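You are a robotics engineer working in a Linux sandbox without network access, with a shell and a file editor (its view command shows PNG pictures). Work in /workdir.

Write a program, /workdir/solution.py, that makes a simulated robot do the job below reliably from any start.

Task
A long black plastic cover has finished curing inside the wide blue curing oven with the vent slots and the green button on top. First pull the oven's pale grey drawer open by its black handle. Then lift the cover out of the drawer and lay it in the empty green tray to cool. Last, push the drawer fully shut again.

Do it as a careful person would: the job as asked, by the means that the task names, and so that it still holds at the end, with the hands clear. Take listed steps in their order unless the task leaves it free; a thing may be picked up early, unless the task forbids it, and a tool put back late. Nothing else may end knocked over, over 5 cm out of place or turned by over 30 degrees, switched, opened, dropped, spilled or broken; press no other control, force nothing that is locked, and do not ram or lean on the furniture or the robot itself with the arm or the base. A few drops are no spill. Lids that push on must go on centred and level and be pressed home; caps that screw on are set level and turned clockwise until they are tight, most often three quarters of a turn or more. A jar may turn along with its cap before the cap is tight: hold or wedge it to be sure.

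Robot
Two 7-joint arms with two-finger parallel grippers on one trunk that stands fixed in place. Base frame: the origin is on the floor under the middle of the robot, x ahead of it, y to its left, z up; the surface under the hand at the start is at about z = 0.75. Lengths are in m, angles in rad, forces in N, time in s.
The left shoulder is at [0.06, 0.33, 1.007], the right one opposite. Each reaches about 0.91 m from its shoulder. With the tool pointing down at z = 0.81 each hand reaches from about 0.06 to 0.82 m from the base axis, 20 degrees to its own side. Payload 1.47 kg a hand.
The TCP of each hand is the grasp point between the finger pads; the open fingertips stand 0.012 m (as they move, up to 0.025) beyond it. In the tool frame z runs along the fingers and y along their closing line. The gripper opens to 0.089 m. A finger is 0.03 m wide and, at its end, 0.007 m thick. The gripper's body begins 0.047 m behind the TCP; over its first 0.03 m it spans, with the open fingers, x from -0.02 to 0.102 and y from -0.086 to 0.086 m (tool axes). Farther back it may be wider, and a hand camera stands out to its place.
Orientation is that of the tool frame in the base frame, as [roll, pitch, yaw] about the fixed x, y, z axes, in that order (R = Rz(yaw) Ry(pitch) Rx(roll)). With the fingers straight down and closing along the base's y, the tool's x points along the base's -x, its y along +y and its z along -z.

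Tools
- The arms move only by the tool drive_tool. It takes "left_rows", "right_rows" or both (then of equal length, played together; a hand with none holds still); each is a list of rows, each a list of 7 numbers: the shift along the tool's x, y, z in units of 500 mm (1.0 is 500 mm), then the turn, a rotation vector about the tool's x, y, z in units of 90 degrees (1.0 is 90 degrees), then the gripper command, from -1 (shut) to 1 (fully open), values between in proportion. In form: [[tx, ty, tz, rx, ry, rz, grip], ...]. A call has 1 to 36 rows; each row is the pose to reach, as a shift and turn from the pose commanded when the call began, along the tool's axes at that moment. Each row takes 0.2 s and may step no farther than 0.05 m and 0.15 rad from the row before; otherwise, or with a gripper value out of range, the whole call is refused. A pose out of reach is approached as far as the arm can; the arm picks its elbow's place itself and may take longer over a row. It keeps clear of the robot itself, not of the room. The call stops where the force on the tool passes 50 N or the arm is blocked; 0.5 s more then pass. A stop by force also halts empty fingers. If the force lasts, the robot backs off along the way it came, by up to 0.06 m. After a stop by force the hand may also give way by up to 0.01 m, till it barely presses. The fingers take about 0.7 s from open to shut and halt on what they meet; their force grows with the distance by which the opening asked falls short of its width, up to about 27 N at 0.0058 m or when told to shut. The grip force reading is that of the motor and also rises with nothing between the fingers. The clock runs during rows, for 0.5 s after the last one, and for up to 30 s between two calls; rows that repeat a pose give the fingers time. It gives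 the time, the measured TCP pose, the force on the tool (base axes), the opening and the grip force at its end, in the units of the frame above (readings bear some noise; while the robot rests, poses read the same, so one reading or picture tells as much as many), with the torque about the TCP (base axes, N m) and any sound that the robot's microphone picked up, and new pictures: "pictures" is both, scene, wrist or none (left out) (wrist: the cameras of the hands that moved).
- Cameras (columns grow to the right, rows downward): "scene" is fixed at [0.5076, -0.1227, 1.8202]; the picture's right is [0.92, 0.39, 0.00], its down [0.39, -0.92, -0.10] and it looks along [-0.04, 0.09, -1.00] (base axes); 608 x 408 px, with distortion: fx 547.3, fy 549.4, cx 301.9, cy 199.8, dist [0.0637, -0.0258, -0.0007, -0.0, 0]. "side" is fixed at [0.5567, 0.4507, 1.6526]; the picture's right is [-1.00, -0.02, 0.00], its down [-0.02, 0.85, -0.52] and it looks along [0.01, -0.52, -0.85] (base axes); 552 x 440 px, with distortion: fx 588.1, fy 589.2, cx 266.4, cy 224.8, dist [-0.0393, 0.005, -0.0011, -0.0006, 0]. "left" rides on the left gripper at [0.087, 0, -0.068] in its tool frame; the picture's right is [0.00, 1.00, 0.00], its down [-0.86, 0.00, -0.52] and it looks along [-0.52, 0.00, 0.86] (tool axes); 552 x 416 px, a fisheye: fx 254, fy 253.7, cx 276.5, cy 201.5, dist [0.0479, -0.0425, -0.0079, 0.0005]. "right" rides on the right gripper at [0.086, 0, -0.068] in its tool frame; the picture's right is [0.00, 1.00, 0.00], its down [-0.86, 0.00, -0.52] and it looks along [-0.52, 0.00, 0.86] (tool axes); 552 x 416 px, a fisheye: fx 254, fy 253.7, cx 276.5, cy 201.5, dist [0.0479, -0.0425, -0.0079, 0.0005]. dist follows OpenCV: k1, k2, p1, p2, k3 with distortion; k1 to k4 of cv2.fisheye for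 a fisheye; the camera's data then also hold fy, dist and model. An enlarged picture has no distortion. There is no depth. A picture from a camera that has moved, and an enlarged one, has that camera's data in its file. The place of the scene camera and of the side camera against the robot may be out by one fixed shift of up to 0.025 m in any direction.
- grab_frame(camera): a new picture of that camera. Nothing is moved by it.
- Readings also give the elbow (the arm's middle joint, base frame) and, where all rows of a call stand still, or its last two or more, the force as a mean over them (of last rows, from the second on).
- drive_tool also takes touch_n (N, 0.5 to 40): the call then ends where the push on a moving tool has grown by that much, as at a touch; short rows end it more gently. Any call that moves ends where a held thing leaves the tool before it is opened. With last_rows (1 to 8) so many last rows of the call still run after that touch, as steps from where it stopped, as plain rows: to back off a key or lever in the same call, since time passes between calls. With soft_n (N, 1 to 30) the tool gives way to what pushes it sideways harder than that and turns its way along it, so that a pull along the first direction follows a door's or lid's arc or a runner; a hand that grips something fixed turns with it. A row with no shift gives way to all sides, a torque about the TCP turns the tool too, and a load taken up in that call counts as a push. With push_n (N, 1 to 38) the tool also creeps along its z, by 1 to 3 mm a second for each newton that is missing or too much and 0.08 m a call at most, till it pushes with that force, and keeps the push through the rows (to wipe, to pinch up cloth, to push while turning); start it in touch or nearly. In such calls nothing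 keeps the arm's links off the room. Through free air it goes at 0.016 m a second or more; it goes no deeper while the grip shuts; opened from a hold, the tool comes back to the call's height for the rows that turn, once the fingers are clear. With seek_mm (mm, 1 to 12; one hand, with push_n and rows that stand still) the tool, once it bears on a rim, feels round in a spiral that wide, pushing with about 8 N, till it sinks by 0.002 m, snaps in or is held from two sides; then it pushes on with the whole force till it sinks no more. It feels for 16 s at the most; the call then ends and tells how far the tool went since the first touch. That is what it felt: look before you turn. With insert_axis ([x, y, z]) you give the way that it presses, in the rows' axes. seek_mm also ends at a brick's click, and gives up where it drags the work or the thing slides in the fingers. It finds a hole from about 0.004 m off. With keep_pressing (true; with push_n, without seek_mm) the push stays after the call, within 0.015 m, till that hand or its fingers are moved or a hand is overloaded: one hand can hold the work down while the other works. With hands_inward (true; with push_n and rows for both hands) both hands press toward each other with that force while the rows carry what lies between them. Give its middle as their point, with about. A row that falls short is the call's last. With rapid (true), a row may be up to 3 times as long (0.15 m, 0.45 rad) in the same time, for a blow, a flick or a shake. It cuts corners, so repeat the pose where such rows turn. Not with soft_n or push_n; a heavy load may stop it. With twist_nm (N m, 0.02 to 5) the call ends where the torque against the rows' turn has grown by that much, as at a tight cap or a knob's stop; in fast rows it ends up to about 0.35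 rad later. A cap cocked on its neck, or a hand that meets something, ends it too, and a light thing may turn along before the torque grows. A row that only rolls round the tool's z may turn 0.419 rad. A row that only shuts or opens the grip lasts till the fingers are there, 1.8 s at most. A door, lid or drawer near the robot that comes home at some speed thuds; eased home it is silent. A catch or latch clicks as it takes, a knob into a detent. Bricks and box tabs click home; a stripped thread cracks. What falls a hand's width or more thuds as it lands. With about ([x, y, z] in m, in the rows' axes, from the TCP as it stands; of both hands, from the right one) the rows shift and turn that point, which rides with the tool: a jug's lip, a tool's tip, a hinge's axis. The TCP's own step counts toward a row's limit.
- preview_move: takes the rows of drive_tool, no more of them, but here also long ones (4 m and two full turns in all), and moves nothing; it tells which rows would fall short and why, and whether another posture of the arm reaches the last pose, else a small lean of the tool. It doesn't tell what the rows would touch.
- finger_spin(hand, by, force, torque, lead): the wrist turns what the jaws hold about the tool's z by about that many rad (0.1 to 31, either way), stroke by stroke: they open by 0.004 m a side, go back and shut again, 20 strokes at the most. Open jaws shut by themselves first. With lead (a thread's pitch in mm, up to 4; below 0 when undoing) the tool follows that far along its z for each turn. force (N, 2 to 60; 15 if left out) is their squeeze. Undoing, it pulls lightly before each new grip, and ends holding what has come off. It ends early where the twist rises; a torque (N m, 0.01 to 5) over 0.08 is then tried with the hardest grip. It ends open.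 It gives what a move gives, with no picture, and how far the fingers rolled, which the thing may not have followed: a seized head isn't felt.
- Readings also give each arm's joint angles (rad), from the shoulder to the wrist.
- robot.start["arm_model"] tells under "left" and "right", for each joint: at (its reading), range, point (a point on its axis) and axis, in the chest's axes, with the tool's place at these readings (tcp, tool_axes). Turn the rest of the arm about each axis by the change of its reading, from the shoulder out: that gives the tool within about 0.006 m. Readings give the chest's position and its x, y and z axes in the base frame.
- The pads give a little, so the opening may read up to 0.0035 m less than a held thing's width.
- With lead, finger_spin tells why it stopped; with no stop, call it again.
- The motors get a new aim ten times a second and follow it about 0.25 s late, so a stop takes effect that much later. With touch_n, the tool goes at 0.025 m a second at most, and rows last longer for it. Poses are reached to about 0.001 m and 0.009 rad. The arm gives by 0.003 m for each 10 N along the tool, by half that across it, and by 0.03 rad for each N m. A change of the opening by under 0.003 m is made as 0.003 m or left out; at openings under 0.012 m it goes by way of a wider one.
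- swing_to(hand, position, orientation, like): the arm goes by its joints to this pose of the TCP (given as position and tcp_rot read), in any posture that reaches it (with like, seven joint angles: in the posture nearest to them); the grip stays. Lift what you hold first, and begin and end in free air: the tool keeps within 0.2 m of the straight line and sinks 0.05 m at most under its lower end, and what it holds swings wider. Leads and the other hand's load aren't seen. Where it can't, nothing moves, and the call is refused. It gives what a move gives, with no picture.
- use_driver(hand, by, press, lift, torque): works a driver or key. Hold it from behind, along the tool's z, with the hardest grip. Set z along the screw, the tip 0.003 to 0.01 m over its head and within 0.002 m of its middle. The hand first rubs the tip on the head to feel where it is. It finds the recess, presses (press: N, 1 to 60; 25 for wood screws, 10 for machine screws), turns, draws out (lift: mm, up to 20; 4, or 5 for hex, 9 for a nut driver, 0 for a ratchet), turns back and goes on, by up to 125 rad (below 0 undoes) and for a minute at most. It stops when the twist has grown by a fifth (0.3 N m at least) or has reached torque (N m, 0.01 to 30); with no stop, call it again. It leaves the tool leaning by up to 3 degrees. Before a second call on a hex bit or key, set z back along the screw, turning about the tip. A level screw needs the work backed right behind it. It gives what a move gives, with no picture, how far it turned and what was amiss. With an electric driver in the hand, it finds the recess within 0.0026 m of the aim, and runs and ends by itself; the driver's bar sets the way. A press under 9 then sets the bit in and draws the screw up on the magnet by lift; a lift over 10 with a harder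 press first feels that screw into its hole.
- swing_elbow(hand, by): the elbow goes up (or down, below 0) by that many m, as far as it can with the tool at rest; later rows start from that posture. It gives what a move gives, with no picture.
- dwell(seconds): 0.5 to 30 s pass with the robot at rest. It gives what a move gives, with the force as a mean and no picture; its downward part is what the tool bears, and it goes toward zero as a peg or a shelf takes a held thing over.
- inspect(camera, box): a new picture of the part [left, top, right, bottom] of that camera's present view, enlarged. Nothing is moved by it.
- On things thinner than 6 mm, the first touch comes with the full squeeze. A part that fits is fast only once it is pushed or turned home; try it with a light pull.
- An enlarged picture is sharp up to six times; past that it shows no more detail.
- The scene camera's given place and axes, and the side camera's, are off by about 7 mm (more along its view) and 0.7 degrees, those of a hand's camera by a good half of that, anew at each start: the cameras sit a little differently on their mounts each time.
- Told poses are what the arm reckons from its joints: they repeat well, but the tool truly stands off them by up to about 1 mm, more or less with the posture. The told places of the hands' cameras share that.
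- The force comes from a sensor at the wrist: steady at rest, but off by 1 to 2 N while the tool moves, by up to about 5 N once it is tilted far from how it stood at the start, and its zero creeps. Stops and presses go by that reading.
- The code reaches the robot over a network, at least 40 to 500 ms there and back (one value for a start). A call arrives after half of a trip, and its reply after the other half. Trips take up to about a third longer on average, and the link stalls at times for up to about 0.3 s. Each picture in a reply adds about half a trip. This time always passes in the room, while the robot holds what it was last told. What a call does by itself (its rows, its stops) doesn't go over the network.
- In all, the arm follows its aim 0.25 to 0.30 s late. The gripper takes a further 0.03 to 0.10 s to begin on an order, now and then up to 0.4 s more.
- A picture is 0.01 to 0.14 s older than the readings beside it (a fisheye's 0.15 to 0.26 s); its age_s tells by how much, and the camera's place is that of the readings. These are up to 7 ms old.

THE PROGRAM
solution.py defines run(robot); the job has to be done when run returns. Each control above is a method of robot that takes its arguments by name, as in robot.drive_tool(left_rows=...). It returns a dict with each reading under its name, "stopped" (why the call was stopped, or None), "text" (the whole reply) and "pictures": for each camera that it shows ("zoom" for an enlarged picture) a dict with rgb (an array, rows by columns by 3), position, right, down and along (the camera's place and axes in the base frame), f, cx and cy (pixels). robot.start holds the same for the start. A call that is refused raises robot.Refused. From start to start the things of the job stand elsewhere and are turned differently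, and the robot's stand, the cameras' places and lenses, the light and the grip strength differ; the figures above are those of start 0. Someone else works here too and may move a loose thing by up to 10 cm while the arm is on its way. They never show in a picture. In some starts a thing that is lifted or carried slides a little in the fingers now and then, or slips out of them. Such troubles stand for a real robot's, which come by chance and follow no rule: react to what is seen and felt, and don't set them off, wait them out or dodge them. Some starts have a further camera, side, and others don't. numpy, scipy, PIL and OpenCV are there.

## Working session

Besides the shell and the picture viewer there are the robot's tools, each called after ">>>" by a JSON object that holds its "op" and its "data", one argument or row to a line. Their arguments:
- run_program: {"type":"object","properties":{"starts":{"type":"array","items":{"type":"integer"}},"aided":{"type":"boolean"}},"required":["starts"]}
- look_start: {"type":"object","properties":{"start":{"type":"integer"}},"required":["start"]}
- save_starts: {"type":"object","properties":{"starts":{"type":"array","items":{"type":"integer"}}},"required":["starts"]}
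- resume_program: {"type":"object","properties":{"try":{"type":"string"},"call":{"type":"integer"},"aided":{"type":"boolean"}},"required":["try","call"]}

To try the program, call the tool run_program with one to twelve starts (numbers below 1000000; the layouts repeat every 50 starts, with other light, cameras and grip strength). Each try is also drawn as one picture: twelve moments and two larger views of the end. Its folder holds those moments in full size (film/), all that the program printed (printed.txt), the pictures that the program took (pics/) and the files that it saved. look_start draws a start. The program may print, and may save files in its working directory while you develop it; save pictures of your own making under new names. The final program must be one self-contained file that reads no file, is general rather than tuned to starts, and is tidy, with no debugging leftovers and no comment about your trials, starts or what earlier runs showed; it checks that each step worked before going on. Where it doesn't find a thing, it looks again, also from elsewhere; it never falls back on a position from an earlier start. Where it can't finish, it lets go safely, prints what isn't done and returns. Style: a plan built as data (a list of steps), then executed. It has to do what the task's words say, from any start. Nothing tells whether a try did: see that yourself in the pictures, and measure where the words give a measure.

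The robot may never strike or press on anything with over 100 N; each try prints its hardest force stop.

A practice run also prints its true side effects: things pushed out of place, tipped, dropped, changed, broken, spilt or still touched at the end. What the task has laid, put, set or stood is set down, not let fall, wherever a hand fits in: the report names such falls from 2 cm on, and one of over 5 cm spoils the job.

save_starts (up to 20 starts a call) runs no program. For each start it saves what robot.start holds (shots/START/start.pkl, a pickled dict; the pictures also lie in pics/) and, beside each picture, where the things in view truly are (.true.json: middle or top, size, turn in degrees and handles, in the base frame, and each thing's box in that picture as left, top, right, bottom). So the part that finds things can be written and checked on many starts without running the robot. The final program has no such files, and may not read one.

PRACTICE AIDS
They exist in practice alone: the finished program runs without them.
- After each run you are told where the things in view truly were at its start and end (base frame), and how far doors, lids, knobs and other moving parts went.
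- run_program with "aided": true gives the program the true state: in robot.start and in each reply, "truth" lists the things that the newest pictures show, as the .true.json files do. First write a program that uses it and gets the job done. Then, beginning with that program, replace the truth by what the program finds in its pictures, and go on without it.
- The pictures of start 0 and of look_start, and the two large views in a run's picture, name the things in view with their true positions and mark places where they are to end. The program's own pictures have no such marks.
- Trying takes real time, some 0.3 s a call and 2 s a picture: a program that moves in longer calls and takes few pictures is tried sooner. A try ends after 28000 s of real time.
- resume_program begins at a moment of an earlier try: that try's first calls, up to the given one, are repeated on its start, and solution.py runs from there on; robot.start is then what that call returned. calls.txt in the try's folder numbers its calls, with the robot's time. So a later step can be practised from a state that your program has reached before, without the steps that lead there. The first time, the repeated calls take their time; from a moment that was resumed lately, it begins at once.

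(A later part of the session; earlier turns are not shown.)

View /workdir/runs/025_start75/film.png

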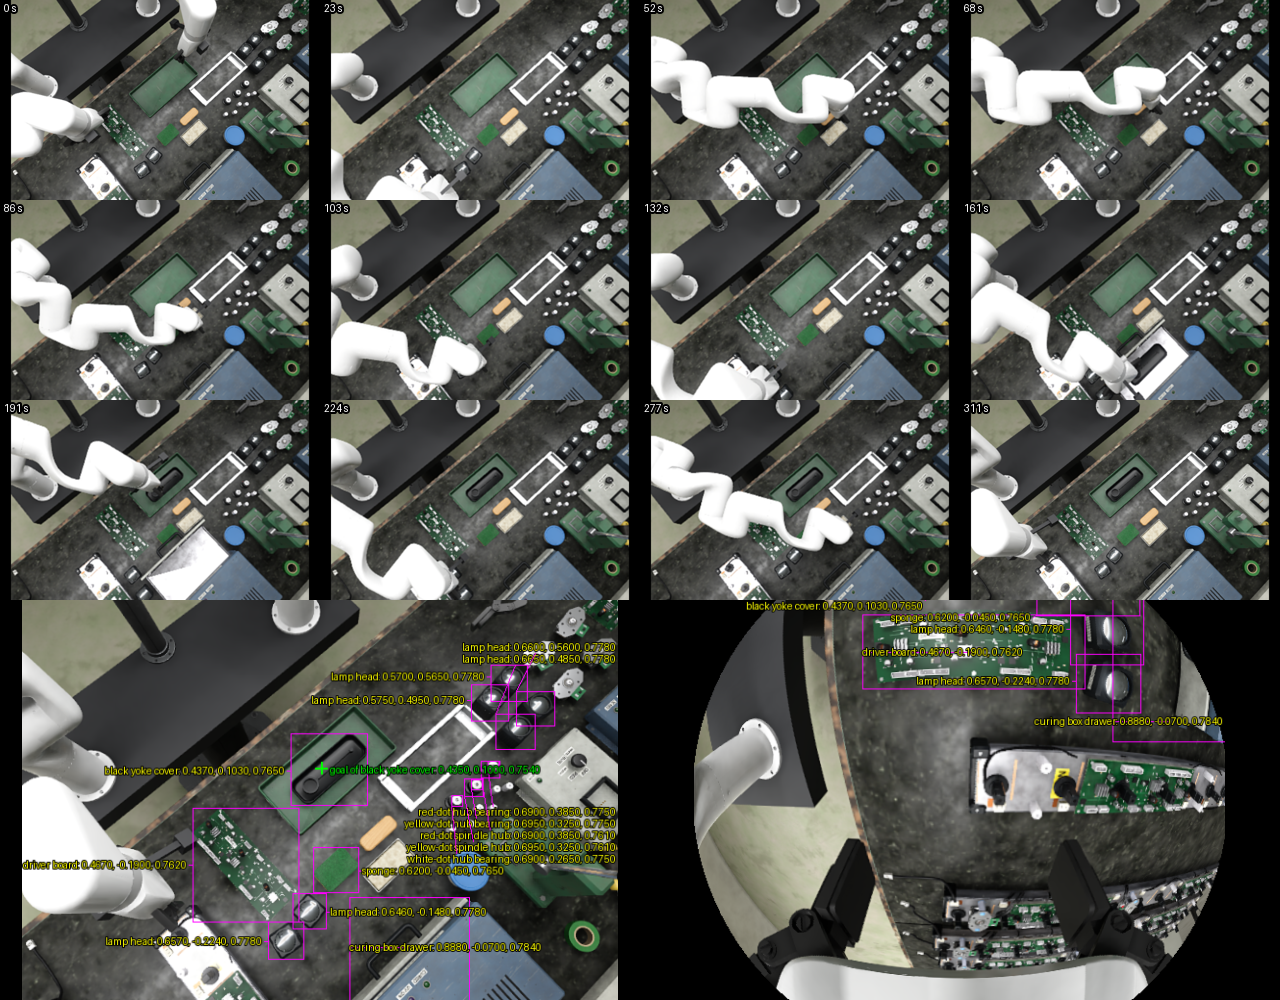

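>>> {"op": "run_program", "data": {
  "starts": [101,105,106,114,117,118,121,122,123,124,126,129],
  "aided": true
}}

```text
start 101: the program ran to its end; ended at 306 s after 188 calls; force stops 0; side effects: none; picture: runs/026_start101/film.png
truly, at the start (base frame, m): curing box drawer middle [0.888, -0.02, 0.784], slid to 0.0 (shut 0.0, open 0.17); black yoke cover middle [0.952, -0.066, 0.78], turned -92.0 degrees; green pass tray top [0.442, 0.15, 0.754], turned 0.0 degrees; green pass tray middle [0.442, 0.15, 0.765], turned 0.0 degrees; driver board middle [0.474, -0.14, 0.762], turned -88.0 degrees; board brush middle [0.632, 0.13, 0.767], turned -90.0 degrees; lamp head middle [0.652, -0.1, 0.778], turned -82.0 degrees; lamp head middle [0.662, -0.175, 0.778], turned -100.0 degrees; sponge middle [0.627, 0.005, 0.765]; alcohol pad middle [0.698, 0.1, 0.757], turned -90.0 degrees; white-dot hub bearing middle [0.69, 0.315, 0.775], slid to 0.0 (shut 0.0, open 0.007); white-dot spindle hub middle [0.69, 0.315, 0.761], turned -90.0 degrees; white spacer middle [0.728, 0.262, 0.768], turned -90.0 degrees; yellow-dot hub bearing middle [0.695, 0.375, 0.775], slid to 0.0 (shut 0.0, open 0.007); yellow-dot spindle hub middle [0.695, 0.375, 0.761], turned -90.0 degrees; white spacer middle [0.749, 0.299, 0.768], turned -90.0 degrees
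truly, at the end (base frame, m): curing box drawer middle [0.888, -0.02, 0.784], slid to -0.0 (shut 0.0, open 0.17); black yoke cover middle [0.441, 0.149, 0.765], turned -90.0 degrees; green pass tray top [0.442, 0.15, 0.754], turned 0.0 degrees; driver board middle [0.474, -0.14, 0.762], turned -88.0 degrees; lamp head middle [0.575, 0.545, 0.778], turned -84.0 degrees; lamp head middle [0.662, -0.175, 0.778], turned -100.0 degrees; lamp head middle [0.57, 0.615, 0.778], turned -84.0 degrees; lamp head middle [0.652, -0.102, 0.778], turned -82.0 degrees; lamp head middle [0.665, 0.535, 0.778], turned -87.0 degrees; red-dot hub bearing middle [0.69, 0.435, 0.775], slid to 0.0 (shut 0.0, open 0.007); motor lead middle [0.385, -0.588, 0.764]; yellow-dot hub bearing middle [0.695, 0.375, 0.775], slid to 0.0 (shut 0.0, open 0.007); red-dot spindle hub middle [0.69, 0.435, 0.761], turned -90.0 degrees; lamp head middle [0.66, 0.61, 0.778], turned -101.0 degrees; yellow-dot spindle hub middle [0.695, 0.375, 0.761], turned -90.0 degrees; white-dot hub bearing middle [0.69, 0.315, 0.775], slid to 0.0 (shut 0.0, open 0.007)
truly, parts that move: curing box drawer slides from 0 (shut) to 170 (open) mm: 0 at the start, 0 to 165.2 on the way, -0 at the end; white-dot hub bearing slides from 0 (shut) to 7 (open) mm: 0 at the start, 0 to 0 on the way, 0 at the end; yellow-dot hub bearing slides from 0 (shut) to 7 (open) mm: 0 at the start, 0 to 0 on the way, 0 at the end; red-dot hub bearing slides from 0 (shut) to 7 (open) mm: 0 at the start, 0 to 0 on the way, 0 at the end; curing box start button slides from 0 (shut) to 4 (open) mm: -0 at the start, -0 to -0 on the way, -0 at the end; press ram slides from 0 (shut) to 50 (open) mm: 0 at the start, 0 to 0 on the way, 0 at the end

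start 105: the program ran to its end; ended at 292 s after 181 calls; force stops 0; side effects: none; picture: runs/026_start105/film.png
truly, at the start (base frame, m): curing box drawer middle [0.838, -0.02, 0.784], slid to 0.0 (shut 0.0, open 0.17); black yoke cover middle [0.904, -0.056, 0.78], turned -79.0 degrees; green pass tray top [0.377, 0.15, 0.754], turned 0.0 degrees; driver board middle [0.409, -0.14, 0.762], turned -88.0 degrees; lamp head middle [0.587, -0.1, 0.778], turned -82.0 degrees; lamp head middle [0.597, -0.175, 0.778], turned -100.0 degrees; sponge middle [0.562, 0.005, 0.765]; green pass tray middle [0.377, 0.15, 0.765], turned 0.0 degrees; board brush middle [0.567, 0.13, 0.767], turned -90.0 degrees; alcohol pad middle [0.633, 0.1, 0.757], turned -90.0 degrees; white-dot hub bearing middle [0.64, 0.315, 0.775], slid to 0.0 (shut 0.0, open 0.007); white-dot spindle hub middle [0.64, 0.315, 0.761], turned -90.0 degrees; white spacer middle [0.678, 0.262, 0.768], turned -90.0 degrees; yellow-dot hub bearing middle [0.645, 0.375, 0.775], slid to 0.0 (shut 0.0, open 0.007); curing box start button middle [0.84, -0.14, 0.88], slid to -0.0 (shut 0.0, open 0.004); yellow-dot spindle hub middle [0.645, 0.375, 0.761], turned -90.0 degrees
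truly, at the end (base frame, m): curing box drawer middle [0.838, -0.02, 0.784], slid to -0.0 (shut 0.0, open 0.17); black yoke cover middle [0.372, 0.152, 0.765], turned -90.0 degrees; green pass tray top [0.377, 0.15, 0.754], turned 0.0 degrees; lamp head middle [0.597, -0.175, 0.778], turned -100.0 degrees; driver board middle [0.409, -0.14, 0.762], turned -88.0 degrees; lamp head middle [0.587, -0.1, 0.778], turned -82.0 degrees; lamp head middle [0.525, 0.545, 0.778], turned -84.0 degrees; lamp head middle [0.52, 0.615, 0.778], turned -84.0 degrees; lamp head middle [0.615, 0.535, 0.778], turned -87.0 degrees; red-dot hub bearing middle [0.64, 0.435, 0.775], slid to 0.0 (shut 0.0, open 0.007); motor lead middle [0.335, -0.588, 0.764]; yellow-dot hub bearing middle [0.645, 0.375, 0.775], slid to 0.0 (shut 0.0, open 0.007); lamp head middle [0.61, 0.61, 0.778], turned -101.0 degrees; red-dot spindle hub middle [0.64, 0.435, 0.761], turned -90.0 degrees; sponge middle [0.562, 0.005, 0.765]; yellow-dot spindle hub middle [0.645, 0.375, 0.761], turned -90.0 degrees
truly, parts that move: curing box drawer slides from 0 (shut) to 170 (open) mm: 0 at the start, 0 to 156.3 on the way, -0 at the end; white-dot hub bearing slides from 0 (shut) to 7 (open) mm: 0 at the start, 0 to 0 on the way, 0 at the end; yellow-dot hub bearing slides from 0 (shut) to 7 (open) mm: 0 at the start, 0 to 0 on the way, 0 at the end; curing box start button slides from 0 (shut) to 4 (open) mm: -0 at the start, -0 to -0 on the way, -0 at the end; red-dot hub bearing slides from 0 (shut) to 7 (open) mm: 0 at the start, 0 to 0 on the way, 0 at the end; press ram slides from 0 (shut) to 50 (open) mm: 0 at the start, 0 to 0 on the way, 0 at the end; press lever turns from 0 (shut) to 110 (open) degrees: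 -0 at the start, -0 to -0 on the way, -0 at the end

start 106: the program ran to its end; ended at 352 s after 223 calls; force stops 0; side effects: none; picture: runs/026_start106/film.png
truly, at the start (base frame, m): curing box drawer middle [0.888, -0.12, 0.784], slid to 0.0 (shut 0.0, open 0.17); black yoke cover middle [0.922, -0.096, 0.78], turned -93.0 degrees; green pass tray top [0.447, 0.05, 0.754], turned 0.0 degrees; green pass tray middle [0.447, 0.05, 0.765], turned 0.0 degrees; driver board middle [0.479, -0.24, 0.762], turned -88.0 degrees; board brush middle [0.637, 0.03, 0.767], turned -90.0 degrees; white-dot hub bearing middle [0.69, 0.215, 0.775], slid to 0.0 (shut 0.0, open 0.007); sponge middle [0.632, -0.095, 0.765]; white-dot spindle hub middle [0.69, 0.215, 0.761], turned -90.0 degrees; alcohol pad middle [0.703, 0.0, 0.757], turned -90.0 degrees; lamp head middle [0.657, -0.2, 0.778], turned -82.0 degrees; white spacer middle [0.728, 0.162, 0.768], turned -90.0 degrees; lamp head middle [0.667, -0.275, 0.778], turned -100.0 degrees; yellow-dot hub bearing middle [0.695, 0.275, 0.775], slid to 0.0 (shut 0.0, open 0.007); yellow-dot spindle hub middle [0.695, 0.275, 0.761], turned -90.0 degrees; white spacer middle [0.749, 0.199, 0.768], turned -90.0 degrees
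truly, at the end (base frame, m): curing box drawer middle [0.888, -0.12, 0.784], slid to -0.0 (shut 0.0, open 0.17); black yoke cover middle [0.447, 0.048, 0.765], turned -90.0 degrees; green pass tray top [0.447, 0.05, 0.754], turned 0.0 degrees; driver board middle [0.479, -0.24, 0.762], turned -88.0 degrees; lamp head middle [0.667, -0.274, 0.778], turned -100.0 degrees; lamp head middle [0.657, -0.199, 0.778], turned -82.0 degrees; lamp head middle [0.575, 0.445, 0.778], turned -84.0 degrees; lamp head middle [0.57, 0.515, 0.778], turned -84.0 degrees; sponge middle [0.632, -0.095, 0.765]; lamp head middle [0.665, 0.435, 0.778], turned -87.0 degrees; red-dot hub bearing middle [0.69, 0.335, 0.775], slid to 0.0 (shut 0.0, open 0.007); yellow-dot hub bearing middle [0.695, 0.275, 0.775], slid to 0.0 (shut 0.0, open 0.007); red-dot spindle hub middle [0.69, 0.335, 0.761], turned -90.0 degrees; lamp head middle [0.66, 0.51, 0.778], turned -101.0 degrees; yellow-dot spindle hub middle [0.695, 0.275, 0.761], turned -90.0 degrees; white-dot hub bearing middle [0.69, 0.215, 0.775], slid to 0.0 (shut 0.0, open 0.007)
truly, parts that move: curing box drawer slides from 0 (shut) to 170 (open) mm: 0 at the start, 0 to 166.2 on the way, -0 at the end; white-dot hub bearing slides from 0 (shut) to 7 (open) mm: 0 at the start, 0 to 0 on the way, 0 at the end; yellow-dot hub bearing slides from 0 (shut) to 7 (open) mm: 0 at the start, 0 to 0 on the way, 0 at the end; motor pinion turns from 0 (shut) to 360 (open) degrees: -0 at the start, -0 to -0 on the way, -0 at the end; curing box start button slides from 0 (shut) to 4 (open) mm: -0 at the start, -0 to -0 on the way, -0 at the end; press ram slides from 0 (shut) to 50 (open) mm: 0 at the start, 0 to 0 on the way, 0 at the end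; red-dot hub bearing slides from 0 (shut) to 7 (open) mm: 0 at the start, 0 to 0 on the way, 0 at the end; press lever turns from 0 (shut) to 110 (open) degrees: -0 at the start, -0 to -0 on the way, -0 at the end
put the pad back: stopped in row 4 (right hand): the held thing left the tool; the commanded pose is now the measured one
put the pad back: stopped in row 3 (right hand): the held thing left the tool; the commanded pose is now the measured one

start 114: the program ran to its end; ended at 218 s after 101 calls; force stops 0; side effects: none; picture: runs/026_start114/film.png
truly, at the start (base frame, m): curing box drawer middle [0.888, -0.02, 0.784], slid to 0.0 (shut 0.0, open 0.17); green pass tray top [0.401, 0.15, 0.754], turned 0.0 degrees; driver board middle [0.433, -0.14, 0.762], turned -88.0 degrees; green pass tray middle [0.401, 0.15, 0.765], turned 0.0 degrees; lamp head middle [0.611, -0.1, 0.778], turned -82.0 degrees; lamp head middle [0.621, -0.175, 0.778], turned -100.0 degrees; sponge middle [0.586, 0.005, 0.765]; board brush middle [0.591, 0.13, 0.767], turned -90.0 degrees; alcohol pad middle [0.657, 0.1, 0.757], turned -90.0 degrees; white-dot hub bearing middle [0.69, 0.315, 0.775], slid to 0.0 (shut 0.0, open 0.007); white-dot spindle hub middle [0.69, 0.315, 0.761], turned -90.0 degrees; yellow-dot hub bearing middle [0.695, 0.375, 0.775], slid to 0.0 (shut 0.0, open 0.007); white spacer middle [0.728, 0.262, 0.768], turned -90.0 degrees; yellow-dot spindle hub middle [0.695, 0.375, 0.761], turned -90.0 degrees
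truly, at the end (base frame, m): curing box drawer middle [0.888, -0.02, 0.784], slid to -0.0 (shut 0.0, open 0.17); black yoke cover middle [0.4, 0.149, 0.765], turned 90.0 degrees; green pass tray top [0.401, 0.15, 0.754], turned 0.0 degrees; driver board middle [0.433, -0.14, 0.762], turned -88.0 degrees; lamp head middle [0.621, -0.175, 0.778], turned -100.0 degrees; lamp head middle [0.611, -0.1, 0.778], turned -82.0 degrees; lamp head middle [0.575, 0.545, 0.778], turned -84.0 degrees; lamp head middle [0.57, 0.615, 0.778], turned -84.0 degrees; motor lead middle [0.385, -0.588, 0.764]; lamp head middle [0.665, 0.535, 0.778], turned -87.0 degrees; red-dot hub bearing middle [0.69, 0.435, 0.775], slid to 0.0 (shut 0.0, open 0.007); sponge middle [0.586, 0.005, 0.765]; white connector middle [0.295, -0.586, 0.753], turned 178.0 degrees; lamp head middle [0.66, 0.61, 0.778], turned -101.0 degrees; yellow-dot hub bearing middle [0.695, 0.375, 0.775], slid to 0.0 (shut 0.0, open 0.007); red-dot spindle hub middle [0.69, 0.435, 0.761], turned -90.0 degrees
truly, parts that move: curing box drawer slides from 0 (shut) to 170 (open) mm: 0 at the start, 0 to 156.3 on the way, -0 at the end; white-dot hub bearing slides from 0 (shut) to 7 (open) mm: 0 at the start, 0 to 0 on the way, 0 at the end; yellow-dot hub bearing slides from 0 (shut) to 7 (open) mm: 0 at the start, 0 to 0 on the way, 0 at the end; curing box start button slides from 0 (shut) to 4 (open) mm: -0 at the start, -0 to -0 on the way, -0 at the end; press ram slides from 0 (shut) to 50 (open) mm: 0 at the start, 0 to 0 on the way, 0 at the end; red-dot hub bearing slides from 0 (shut) to 7 (open) mm: 0 at the start, 0 to 0 on the way, 0 at the end; press lever turns from 0 (shut) to 110 (open) degrees: -0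 at the start, -0 to -0 on the way, -0 at the end
set the pad aside: the thing slipped out of the fingers
set the pad aside: no clear grip on the pad is in reach
Not done: set the pad aside
put the pad back: no clear grip on the pad is in reach
Not done: put the pad back
put the brush back: the place for the brush is not free
Not done: put the brush back

start 117: the program ran to its end; ended at 355 s after 189 calls; force stops 0; side effects: none; picture: runs/026_start117/film.png
truly, at the start (base frame, m): curing box drawer middle [0.888, -0.07, 0.784], slid to 0.0 (shut 0.0, open 0.17); green pass tray top [0.421, 0.1, 0.754], turned 0.0 degrees; driver board middle [0.453, -0.19, 0.762], turned -88.0 degrees; lamp head middle [0.641, -0.225, 0.778], turned -100.0 degrees; lamp head middle [0.631, -0.15, 0.778], turned -82.0 degrees; sponge middle [0.606, -0.045, 0.765]; green pass tray middle [0.421, 0.1, 0.765], turned 0.0 degrees; board brush middle [0.611, 0.08, 0.767], turned -90.0 degrees; white-dot hub bearing middle [0.69, 0.265, 0.775], slid to 0.0 (shut 0.0, open 0.007); white-dot spindle hub middle [0.69, 0.265, 0.761], turned -90.0 degrees; yellow-dot hub bearing middle [0.695, 0.325, 0.775], slid to 0.0 (shut 0.0, open 0.007); yellow-dot spindle hub middle [0.695, 0.325, 0.761], turned -90.0 degrees; alcohol pad middle [0.677, 0.05, 0.757], turned -90.0 degrees; white spacer middle [0.728, 0.212, 0.768], turned -90.0 degrees; red-dot hub bearing middle [0.69, 0.385, 0.775], slid to 0.0 (shut 0.0, open 0.007); lamp head middle [0.575, 0.495, 0.778], turned -84.0 degrees
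truly, at the end (base frame, m): curing box drawer middle [0.888, -0.07, 0.784], slid to -0.0 (shut 0.0, open 0.17); black yoke cover middle [0.421, 0.101, 0.765], turned 90.0 degrees; green pass tray top [0.421, 0.1, 0.754], turned 0.0 degrees; driver board middle [0.453, -0.19, 0.762], turned -88.0 degrees; lamp head middle [0.642, -0.224, 0.778], turned -101.0 degrees; lamp head middle [0.632, -0.15, 0.778], turned -82.0 degrees; lamp head middle [0.575, 0.495, 0.778], turned -84.0 degrees; lamp head middle [0.57, 0.565, 0.778], turned -84.0 degrees; lamp head middle [0.665, 0.485, 0.778], turned -87.0 degrees; sponge middle [0.606, -0.045, 0.765]; red-dot hub bearing middle [0.69, 0.385, 0.775], slid to 0.0 (shut 0.0, open 0.007); yellow-dot hub bearing middle [0.695, 0.325, 0.775], slid to 0.0 (shut 0.0, open 0.007); lamp head middle [0.66, 0.56, 0.778], turned -101.0 degrees; red-dot spindle hub middle [0.69, 0.385, 0.761], turned -90.0 degrees; yellow-dot spindle hub middle [0.695, 0.325, 0.761], turned -90.0 degrees; white-dot hub bearing middle [0.69, 0.265, 0.775], slid to 0.0 (shut 0.0, open 0.007)
truly, parts that move: curing box drawer slides from 0 (shut) to 170 (open) mm: 0 at the start, 0 to 165 on the way, -0 at the end; white-dot hub bearing slides from 0 (shut) to 7 (open) mm: 0 at the start, 0 to 0 on the way, 0 at the end; yellow-dot hub bearing slides from 0 (shut) to 7 (open) mm: 0 at the start, 0 to 0 on the way, 0 at the end; red-dot hub bearing slides from 0 (shut) to 7 (open) mm: 0 at the start, 0 to 0 on the way, 0 at the end; curing box start button slides from 0 (shut) to 4 (open) mm: -0 at the start, -0 to -0 on the way, -0 at the end; motor pinion turns from 0 (shut) to 360 (open) degrees: -0 at the start, -0 to -0 on the way, -0 at the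 end; press ram slides from 0 (shut) to 50 (open) mm: 0 at the start, 0 to 0 on the way, 0 at the end; press lever turns from 0 (shut) to 110 (open) degrees: -0 at the start, -0 to -0 on the way, -0 at the end

start 118: the program ran to its end; ended at 316 s after 182 calls; force stops 0; side effects: none; picture: runs/026_start118/film.png
truly, at the start (base frame, m): curing box drawer middle [0.888, -0.02, 0.784], slid to 0.0 (shut 0.0, open 0.17); black yoke cover middle [0.897, 0.001, 0.78], turned 93.0 degrees; green pass tray top [0.412, 0.15, 0.754], turned 0.0 degrees; green pass tray middle [0.412, 0.15, 0.765], turned 0.0 degrees; board brush middle [0.602, 0.13, 0.767], turned -90.0 degrees; driver board middle [0.444, -0.14, 0.762], turned -88.0 degrees; alcohol pad middle [0.668, 0.1, 0.757], turned -90.0 degrees; sponge middle [0.597, 0.005, 0.765]; white-dot hub bearing middle [0.69, 0.315, 0.775], slid to 0.0 (shut 0.0, open 0.007); white-dot spindle hub middle [0.69, 0.315, 0.761], turned -90.0 degrees; lamp head middle [0.622, -0.1, 0.778], turned -82.0 degrees; white spacer middle [0.728, 0.262, 0.768], turned -90.0 degrees; lamp head middle [0.632, -0.175, 0.778], turned -100.0 degrees; yellow-dot hub bearing middle [0.695, 0.375, 0.775], slid to 0.0 (shut 0.0, open 0.007); yellow-dot spindle hub middle [0.695, 0.375, 0.761], turned -90.0 degrees; white spacer middle [0.749, 0.299, 0.768], turned -90.0 degrees
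truly, at the end (base frame, m): curing box drawer middle [0.888, -0.02, 0.784], slid to -0.0 (shut 0.0, open 0.17); black yoke cover middle [0.411, 0.15, 0.765], turned 90.0 degrees; green pass tray top [0.412, 0.15, 0.754], turned 0.0 degrees; driver board middle [0.444, -0.14, 0.762], turned -88.0 degrees; lamp head middle [0.632, -0.175, 0.778], turned -100.0 degrees; lamp head middle [0.575, 0.545, 0.778], turned -84.0 degrees; lamp head middle [0.622, -0.1, 0.778], turned -82.0 degrees; lamp head middle [0.57, 0.615, 0.778], turned -84.0 degrees; motor lead middle [0.385, -0.588, 0.764]; lamp head middle [0.665, 0.535, 0.778], turned -87.0 degrees; red-dot hub bearing middle [0.69, 0.435, 0.775], slid to 0.0 (shut 0.0, open 0.007); yellow-dot hub bearing middle [0.695, 0.375, 0.775], slid to 0.0 (shut 0.0, open 0.007); lamp head middle [0.66, 0.61, 0.778], turned -101.0 degrees; red-dot spindle hub middle [0.69, 0.435, 0.761], turned -90.0 degrees; white connector middle [0.295, -0.586, 0.753], turned 178.0 degrees; sponge middle [0.597, 0.005, 0.765]
truly, parts that move: curing box drawer slides from 0 (shut) to 170 (open) mm: 0 at the start, 0 to 166.1 on the way, -0 at the end; white-dot hub bearing slides from 0 (shut) to 7 (open) mm: 0 at the start, 0 to 0 on the way, 0 at the end; yellow-dot hub bearing slides from 0 (shut) to 7 (open) mm: 0 at the start, 0 to 0 on the way, 0 at the end; red-dot hub bearing slides from 0 (shut) to 7 (open) mm: 0 at the start, 0 to 0 on the way, 0 at the end; curing box start button slides from 0 (shut) to 4 (open) mm: -0 at the start, -0 to -0 on the way, -0 at the end; press ram slides from 0 (shut) to 50 (open) mm: 0 at the start, 0 to 0 on the way, 0 at the end; press lever turns from 0 (shut) to 110 (open) degrees: -0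 at the start, -0 to -0 on the way, -0 at the end

start 121: the program ran to its end; ended at 383 s after 230 calls; force stops 0; side effects: none; picture: runs/026_start121/film.png
truly, at the start (base frame, m): curing box drawer middle [0.838, -0.02, 0.784], slid to 0.0 (shut 0.0, open 0.17); black yoke cover middle [0.927, -0.062, 0.78], turned -98.0 degrees; green pass tray top [0.405, 0.15, 0.754], turned 0.0 degrees; green pass tray middle [0.405, 0.15, 0.765], turned 0.0 degrees; board brush middle [0.595, 0.13, 0.767], turned -90.0 degrees; driver board middle [0.437, -0.14, 0.762], turned -88.0 degrees; sponge middle [0.59, 0.005, 0.765]; lamp head middle [0.625, -0.175, 0.778], turned -100.0 degrees; alcohol pad middle [0.661, 0.1, 0.757], turned -90.0 degrees; lamp head middle [0.615, -0.1, 0.778], turned -82.0 degrees; white-dot hub bearing middle [0.64, 0.315, 0.775], slid to 0.0 (shut 0.0, open 0.007); white spacer middle [0.678, 0.262, 0.768], turned -90.0 degrees; white-dot spindle hub middle [0.64, 0.315, 0.761], turned -90.0 degrees; yellow-dot hub bearing middle [0.645, 0.375, 0.775], slid to 0.0 (shut 0.0, open 0.007); white spacer middle [0.699, 0.299, 0.768], turned -90.0 degrees; yellow-dot spindle hub middle [0.645, 0.375, 0.761], turned -90.0 degrees
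truly, at the end (base frame, m): curing box drawer middle [0.838, -0.02, 0.784], slid to -0.0 (shut 0.0, open 0.17); black yoke cover middle [0.4, 0.149, 0.765], turned -91.0 degrees; green pass tray top [0.405, 0.15, 0.754], turned 0.0 degrees; driver board middle [0.437, -0.14, 0.762], turned -88.0 degrees; lamp head middle [0.624, -0.175, 0.778], turned -100.0 degrees; lamp head middle [0.525, 0.545, 0.778], turned -84.0 degrees; lamp head middle [0.615, -0.101, 0.778], turned -82.0 degrees; lamp head middle [0.52, 0.615, 0.778], turned -84.0 degrees; lamp head middle [0.615, 0.535, 0.778], turned -87.0 degrees; red-dot hub bearing middle [0.64, 0.435, 0.775], slid to 0.0 (shut 0.0, open 0.007); yellow-dot hub bearing middle [0.645, 0.375, 0.775], slid to 0.0 (shut 0.0, open 0.007); red-dot spindle hub middle [0.64, 0.435, 0.761], turned -90.0 degrees; lamp head middle [0.61, 0.61, 0.778], turned -101.0 degrees; motor lead middle [0.335, -0.588, 0.764]; yellow-dot spindle hub middle [0.645, 0.375, 0.761], turned -90.0 degrees; white-dot hub bearing middle [0.64, 0.315, 0.775], slid to 0.0 (shut 0.0, open 0.007)
truly, parts that move: curing box drawer slides from 0 (shut) to 170 (open) mm: 0 at the start, 0 to 156.7 on the way, -0 at the end; white-dot hub bearing slides from 0 (shut) to 7 (open) mm: 0 at the start, 0 to 0 on the way, 0 at the end; yellow-dot hub bearing slides from 0 (shut) to 7 (open) mm: 0 at the start, 0 to 0 on the way, 0 at the end; red-dot hub bearing slides from 0 (shut) to 7 (open) mm: 0 at the start, 0 to 0 on the way, 0 at the end; curing box start button slides from 0 (shut) to 4 (open) mm: -0 at the start, -0 to -0 on the way, -0 at the end; press ram slides from 0 (shut) to 50 (open) mm: 0 at the start, 0 to 0 on the way, 0 at the end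; press lever turns from 0 (shut) to 110 (open) degrees: -0 at the start, -0 to -0 on the way, -0 at the end
set the pad aside: stopped in row 2 (right hand): the held thing left the tool; the commanded pose is now the measured one
set the lamp head aside: the lamp head is not where it was put

start 122: the program ran to its end; ended at 314 s after 187 calls; force stops 0; side effects: none; picture: runs/026_start122/film.png
truly, at the start (base frame, m): curing box drawer middle [0.938, -0.12, 0.784], slid to 0.0 (shut 0.0, open 0.17); black yoke cover middle [0.988, -0.134, 0.78], turned -116.0 degrees; green pass tray top [0.479, 0.05, 0.754], turned 0.0 degrees; green pass tray middle [0.479, 0.05, 0.765], turned 0.0 degrees; board brush middle [0.669, 0.03, 0.767], turned -90.0 degrees; driver board middle [0.511, -0.24, 0.762], turned -88.0 degrees; sponge middle [0.664, -0.095, 0.765]; white-dot hub bearing middle [0.74, 0.215, 0.775], slid to 0.0 (shut 0.0, open 0.007); alcohol pad middle [0.735, 0.0, 0.757], turned -90.0 degrees; white-dot spindle hub middle [0.74, 0.215, 0.761], turned -90.0 degrees; white spacer middle [0.778, 0.162, 0.768], turned -90.0 degrees; yellow-dot hub bearing middle [0.745, 0.275, 0.775], slid to 0.0 (shut 0.0, open 0.007); lamp head middle [0.689, -0.2, 0.778], turned -82.0 degrees; yellow-dot spindle hub middle [0.745, 0.275, 0.761], turned -90.0 degrees; lamp head middle [0.699, -0.275, 0.778], turned -100.0 degrees; white spacer middle [0.799, 0.199, 0.768], turned -90.0 degrees
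truly, at the end (base frame, m): curing box drawer middle [0.938, -0.12, 0.784], slid to -0.0 (shut 0.0, open 0.17); black yoke cover middle [0.479, 0.05, 0.765], turned -89.0 degrees; green pass tray top [0.479, 0.05, 0.754], turned 0.0 degrees; driver board middle [0.511, -0.24, 0.762], turned -88.0 degrees; lamp head middle [0.625, 0.445, 0.778], turned -84.0 degrees; lamp head middle [0.7, -0.274, 0.778], turned -99.0 degrees; lamp head middle [0.69, -0.201, 0.778], turned -82.0 degrees; lamp head middle [0.62, 0.515, 0.778], turned -84.0 degrees; lamp head middle [0.715, 0.435, 0.778], turned -87.0 degrees; sponge middle [0.664, -0.095, 0.765]; red-dot hub bearing middle [0.74, 0.335, 0.775], slid to 0.0 (shut 0.0, open 0.007); yellow-dot hub bearing middle [0.745, 0.275, 0.775], slid to 0.0 (shut 0.0, open 0.007); red-dot spindle hub middle [0.74, 0.335, 0.761], turned -90.0 degrees; lamp head middle [0.71, 0.51, 0.778], turned -101.0 degrees; yellow-dot spindle hub middle [0.745, 0.275, 0.761], turned -90.0 degrees; white-dot hub bearing middle [0.74, 0.215, 0.775], slid to 0.0 (shut 0.0, open 0.007)
truly, parts that move: curing box drawer slides from 0 (shut) to 170 (open) mm: 0 at the start, 0 to 155.3 on the way, -0 at the end; white-dot hub bearing slides from 0 (shut) to 7 (open) mm: 0 at the start, 0 to 0 on the way, 0 at the end; yellow-dot hub bearing slides from 0 (shut) to 7 (open) mm: 0 at the start, 0 to 0 on the way, 0 at the end; motor pinion turns from 0 (shut) to 360 (open) degrees: -0 at the start, -0 to -0 on the way, -0 at the end; curing box start button slides from 0 (shut) to 4 (open) mm: -0 at the start, -0 to -0 on the way, -0 at the end; press ram slides from 0 (shut) to 50 (open) mm: 0 at the start, 0 to 0 on the way, 0 at the end; red-dot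 hub bearing slides from 0 (shut) to 7 (open) mm: 0 at the start, 0 to 0 on the way, 0 at the end; press lever turns from 0 (shut) to 110 (open) degrees: -0 at the start, -0 to -0 on the way, -0 at the end

start 123: the program ran to its end; ended at 385 s after 187 calls; force stops 0; side effects: none; picture: runs/026_start123/film.png
truly, at the start (base frame, m): curing box drawer middle [0.938, -0.12, 0.784], slid to 0.0 (shut 0.0, open 0.17); black yoke cover middle [0.947, -0.126, 0.78], turned -92.0 degrees; green pass tray top [0.464, 0.05, 0.754], turned 0.0 degrees; driver board middle [0.496, -0.24, 0.762], turned -88.0 degrees; lamp head middle [0.674, -0.2, 0.778], turned -82.0 degrees; green pass tray middle [0.464, 0.05, 0.765], turned 0.0 degrees; lamp head middle [0.684, -0.275, 0.778], turned -100.0 degrees; sponge middle [0.649, -0.095, 0.765]; board brush middle [0.654, 0.03, 0.767], turned -90.0 degrees; alcohol pad middle [0.72, 0.0, 0.757], turned -90.0 degrees
truly, at the end (base frame, m): curing box drawer middle [0.938, -0.12, 0.784], slid to -0.0 (shut 0.0, open 0.17); black yoke cover middle [0.464, 0.054, 0.765], turned -90.0 degrees; green pass tray top [0.464, 0.05, 0.754], turned 0.0 degrees; driver board middle [0.496, -0.24, 0.762], turned -88.0 degrees; lamp head middle [0.685, -0.275, 0.778], turned -100.0 degrees; lamp head middle [0.675, -0.2, 0.778], turned -82.0 degrees; lamp head middle [0.625, 0.445, 0.778], turned -84.0 degrees; lamp head middle [0.62, 0.515, 0.778], turned -84.0 degrees; sponge middle [0.649, -0.095, 0.765]; lamp head middle [0.715, 0.435, 0.778], turned -87.0 degrees; red-dot hub bearing middle [0.74, 0.335, 0.775], slid to 0.0 (shut 0.0, open 0.007); yellow-dot hub bearing middle [0.745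, 0.275, 0.775], slid to 0.0 (shut 0.0, open 0.007); lamp head middle [0.71, 0.51, 0.778], turned -101.0 degrees; red-dot spindle hub middle [0.74, 0.335, 0.761], turned -90.0 degrees; yellow-dot spindle hub middle [0.745, 0.275, 0.761], turned -90.0 degrees; white-dot hub bearing middle [0.74, 0.215, 0.775], slid to 0.0 (shut 0.0, open 0.007)
truly, parts that move: curing box drawer slides from 0 (shut) to 170 (open) mm: 0 at the start, 0 to 166.9 on the way, -0 at the end; motor pinion turns from 0 (shut) to 360 (open) degrees: -0 at the start, -0 to -0 on the way, -0 at the end; white-dot hub bearing slides from 0 (shut) to 7 (open) mm: 0 at the start, 0 to 0 on the way, 0 at the end; curing box start button slides from 0 (shut) to 4 (open) mm: -0 at the start, -0 to -0 on the way, -0 at the end; yellow-dot hub bearing slides from 0 (shut) to 7 (open) mm: 0 at the start, 0 to 0 on the way, 0 at the end; press ram slides from 0 (shut) to 50 (open) mm: 0 at the start, 0 to 0 on the way, 0 at the end; red-dot hub bearing slides from 0 (shut) to 7 (open) mm: 0 at the start, 0 to 0 on the way, 0 at the end

start 124: the program ran to its end; ended at 273 s after 159 calls; force stops 1, the hardest at 50 N; side effects: none; picture: runs/026_start124/film.png
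truly, at the start (base frame, m): curing box drawer middle [0.888, -0.02, 0.784], slid to 0.0 (shut 0.0, open 0.17); black yoke cover middle [0.951, 0.03, 0.78], turned 73.0 degrees; green pass tray top [0.398, 0.15, 0.754], turned 0.0 degrees; driver board middle [0.43, -0.14, 0.762], turned -88.0 degrees; green pass tray middle [0.398, 0.15, 0.765], turned 0.0 degrees; board brush middle [0.588, 0.13, 0.767], turned -90.0 degrees; lamp head middle [0.608, -0.1, 0.778], turned -82.0 degrees; lamp head middle [0.618, -0.175, 0.778], turned -100.0 degrees; sponge middle [0.583, 0.005, 0.765]; white-dot hub bearing middle [0.69, 0.315, 0.775], slid to 0.0 (shut 0.0, open 0.007); alcohol pad middle [0.654, 0.1, 0.757], turned -90.0 degrees; white-dot spindle hub middle [0.69, 0.315, 0.761], turned -90.0 degrees; white spacer middle [0.728, 0.262, 0.768], turned -90.0 degrees; yellow-dot hub bearing middle [0.695, 0.375, 0.775], slid to 0.0 (shut 0.0, open 0.007); yellow-dot spindle hub middle [0.695, 0.375, 0.761], turned -90.0 degrees; white spacer middle [0.749, 0.299, 0.768], turned -90.0 degrees
truly, at the end (base frame, m): curing box drawer middle [0.888, -0.02, 0.784], slid to -0.0 (shut 0.0, open 0.17); black yoke cover middle [0.399, 0.149, 0.765], turned 91.0 degrees; green pass tray top [0.398, 0.15, 0.754], turned 0.0 degrees; driver board middle [0.43, -0.14, 0.762], turned -88.0 degrees; lamp head middle [0.618, -0.175, 0.778], turned -100.0 degrees; lamp head middle [0.608, -0.1, 0.778], turned -82.0 degrees; lamp head middle [0.575, 0.545, 0.778], turned -84.0 degrees; lamp head middle [0.57, 0.615, 0.778], turned -84.0 degrees; motor lead middle [0.385, -0.588, 0.764]; lamp head middle [0.665, 0.535, 0.778], turned -87.0 degrees; red-dot hub bearing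 middle [0.69, 0.435, 0.775], slid to 0.0 (shut 0.0, open 0.007); sponge middle [0.583, 0.005, 0.765]; white connector middle [0.295, -0.586, 0.753], turned 178.0 degrees; lamp head middle [0.66, 0.61, 0.778], turned -101.0 degrees; yellow-dot hub bearing middle [0.695, 0.375, 0.775], slid to 0.0 (shut 0.0, open 0.007); red-dot spindle hub middle [0.69, 0.435, 0.761], turned -90.0 degrees
truly, parts that move: curing box drawer slides from 0 (shut) to 170 (open) mm: 0 at the start, 0 to 159.4 on the way, -0 at the end; white-dot hub bearing slides from 0 (shut) to 7 (open) mm: 0 at the start, 0 to 0 on the way, 0 at the end; yellow-dot hub bearing slides from 0 (shut) to 7 (open) mm: 0 at the start, 0 to 0 on the way, 0 at the end; red-dot hub bearing slides from 0 (shut) to 7 (open) mm: 0 at the start, 0 to 0 on the way, 0 at the end; curing box start button slides from 0 (shut) to 4 (open) mm: -0 at the start, -0 to -0 on the way, -0 at the end; press ram slides from 0 (shut) to 50 (open) mm: 0 at the start, 0 to 0 on the way, 0 at the end; press lever turns from 0 (shut) to 110 (open) degrees: -0 at the start, -0 to -0 on the way, -0 at the end
set the pad aside: the thing slipped out of the fingers
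put the pad back: stopped in row 2 (right hand): the held thing left the tool; the commanded pose is now the measured one

start 126: the program ran to its end; ended at 311 s after 187 calls; force stops 0; side effects: none; picture: runs/026_start126/film.png
truly, at the start (base frame, m): curing box drawer middle [0.888, -0.07, 0.784], slid to 0.0 (shut 0.0, open 0.17); black yoke cover middle [0.94, -0.124, 0.78], turned 123.0 degrees; green pass tray top [0.451, 0.1, 0.754], turned 0.0 degrees; driver board middle [0.483, -0.19, 0.762], turned -88.0 degrees; green pass tray middle [0.451, 0.1, 0.765], turned 0.0 degrees; lamp head middle [0.661, -0.15, 0.778], turned -82.0 degrees; lamp head middle [0.671, -0.225, 0.778], turned -100.0 degrees; board brush middle [0.641, 0.08, 0.767], turned -90.0 degrees; sponge middle [0.636, -0.045, 0.765]; white-dot hub bearing middle [0.69, 0.265, 0.775], slid to 0.0 (shut 0.0, open 0.007); white-dot spindle hub middle [0.69, 0.265, 0.761], turned -90.0 degrees; alcohol pad middle [0.707, 0.05, 0.757], turned -90.0 degrees; white spacer middle [0.728, 0.212, 0.768], turned -90.0 degrees; yellow-dot hub bearing middle [0.695, 0.325, 0.775], slid to 0.0 (shut 0.0, open 0.007); yellow-dot spindle hub middle [0.695, 0.325, 0.761], turned -90.0 degrees; white spacer middle [0.749, 0.249, 0.768], turned -90.0 degrees
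truly, at the end (base frame, m): curing box drawer middle [0.888, -0.07, 0.784], slid to -0.0 (shut 0.0, open 0.17); black yoke cover middle [0.45, 0.1, 0.765], turned 90.0 degrees; green pass tray top [0.451, 0.1, 0.754], turned 0.0 degrees; driver board middle [0.483, -0.19, 0.762], turned -88.0 degrees; lamp head middle [0.575, 0.495, 0.778], turned -84.0 degrees; lamp head middle [0.672, -0.224, 0.778], turned -100.0 degrees; lamp head middle [0.662, -0.151, 0.778], turned -82.0 degrees; lamp head middle [0.57, 0.565, 0.778], turned -84.0 degrees; lamp head middle [0.665, 0.485, 0.778], turned -87.0 degrees; red-dot hub bearing middle [0.69, 0.385, 0.775], slid to 0.0 (shut 0.0, open 0.007); yellow-dot hub bearing middle [0.695, 0.325, 0.775], slid to 0.0 (shut 0.0, open 0.007); red-dot spindle hub middle [0.69, 0.385, 0.761], turned -90.0 degrees; lamp head middle [0.66, 0.56, 0.778], turned -101.0 degrees; yellow-dot spindle hub middle [0.695, 0.325, 0.761], turned -90.0 degrees; white-dot hub bearing middle [0.69, 0.265, 0.775], slid to 0.0 (shut 0.0, open 0.007); sponge middle [0.636, -0.045, 0.765]
truly, parts that move: curing box drawer slides from 0 (shut) to 170 (open) mm: 0 at the start, 0 to 155 on the way, -0 at the end; white-dot hub bearing slides from 0 (shut) to 7 (open) mm: 0 at the start, 0 to 0 on the way, 0 at the end; yellow-dot hub bearing slides from 0 (shut) to 7 (open) mm: 0 at the start, 0 to 0 on the way, 0 at the end; motor pinion turns from 0 (shut) to 360 (open) degrees: -0 at the start, -0 to -0 on the way, -0 at the end; curing box start button slides from 0 (shut) to 4 (open) mm: -0 at the start, -0 to -0 on the way, -0 at the end; press ram slides from 0 (shut) to 50 (open) mm: 0 at the start, 0 to 0 on the way, 0 at the end; red-dot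 hub bearing slides from 0 (shut) to 7 (open) mm: 0 at the start, 0 to 0 on the way, 0 at the end

start 129: the program ran to its end; ended at 334 s after 206 calls; force stops 0; side effects: none; picture: runs/026_start129/film.png
truly, at the start (base frame, m): curing box drawer middle [0.838, -0.07, 0.784], slid to 0.0 (shut 0.0, open 0.17); black yoke cover middle [0.874, -0.036, 0.78], turned -81.0 degrees; green pass tray top [0.404, 0.1, 0.754], turned 0.0 degrees; driver board middle [0.436, -0.19, 0.762], turned -88.0 degrees; lamp head middle [0.614, -0.15, 0.778], turned -82.0 degrees; lamp head middle [0.624, -0.225, 0.778], turned -100.0 degrees; sponge middle [0.589, -0.045, 0.765]; green pass tray middle [0.404, 0.1, 0.765], turned 0.0 degrees; board brush middle [0.594, 0.08, 0.767], turned -90.0 degrees; curing box start button middle [0.84, -0.19, 0.88], slid to -0.0 (shut 0.0, open 0.004); white-dot hub bearing middle [0.64, 0.265, 0.775], slid to 0.0 (shut 0.0, open 0.007); alcohol pad middle [0.66, 0.05, 0.757], turned -90.0 degrees; white-dot spindle hub middle [0.64, 0.265, 0.761], turned -90.0 degrees; white spacer middle [0.678, 0.212, 0.768], turned -90.0 degrees; yellow-dot hub bearing middle [0.645, 0.325, 0.775], slid to 0.0 (shut 0.0, open 0.007); yellow-dot spindle hub middle [0.645, 0.325, 0.761], turned -90.0 degrees
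truly, at the end (base frame, m): curing box drawer middle [0.838, -0.07, 0.784], slid to -0.0 (shut 0.0, open 0.17); black yoke cover middle [0.398, 0.098, 0.765], turned -90.0 degrees; green pass tray top [0.404, 0.1, 0.754], turned 0.0 degrees; driver board middle [0.436, -0.19, 0.762], turned -88.0 degrees; lamp head middle [0.626, -0.226, 0.778], turned -100.0 degrees; lamp head middle [0.614, -0.15, 0.778], turned -82.0 degrees; lamp head middle [0.525, 0.495, 0.778], turned -84.0 degrees; lamp head middle [0.52, 0.565, 0.778], turned -84.0 degrees; lamp head middle [0.615, 0.485, 0.778], turned -87.0 degrees; red-dot hub bearing middle [0.64, 0.385, 0.775], slid to 0.0 (shut 0.0, open 0.007); sponge middle [0.589, -0.045, 0.765]; yellow-dot hub bearing middle [0.645, 0.325, 0.775], slid to 0.0 (shut 0.0, open 0.007); red-dot spindle hub middle [0.64, 0.385, 0.761], turned -90.0 degrees; lamp head middle [0.61, 0.56, 0.778], turned -101.0 degrees; yellow-dot spindle hub middle [0.645, 0.325, 0.761], turned -90.0 degrees; white-dot hub bearing middle [0.64, 0.265, 0.775], slid to 0.0 (shut 0.0, open 0.007)
truly, parts that move: curing box drawer slides from 0 (shut) to 170 (open) mm: 0 at the start, 0 to 159 on the way, -0 at the end; curing box start button slides from 0 (shut) to 4 (open) mm: -0 at the start, -0 to -0 on the way, -0 at the end; white-dot hub bearing slides from 0 (shut) to 7 (open) mm: 0 at the start, 0 to 0 on the way, 0 at the end; yellow-dot hub bearing slides from 0 (shut) to 7 (open) mm: 0 at the start, 0 to 0 on the way, 0 at the end; motor pinion turns from 0 (shut) to 360 (open) degrees: -0 at the start, -0 to -0 on the way, -0 at the end; red-dot hub bearing slides from 0 (shut) to 7 (open) mm: 0 at the start, 0 to 0 on the way, 0 at the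 end; press ram slides from 0 (shut) to 50 (open) mm: 0 at the start, 0 to 0 on the way, 0 at the end
set the lamp head aside: the lamp head is not where it was put
```

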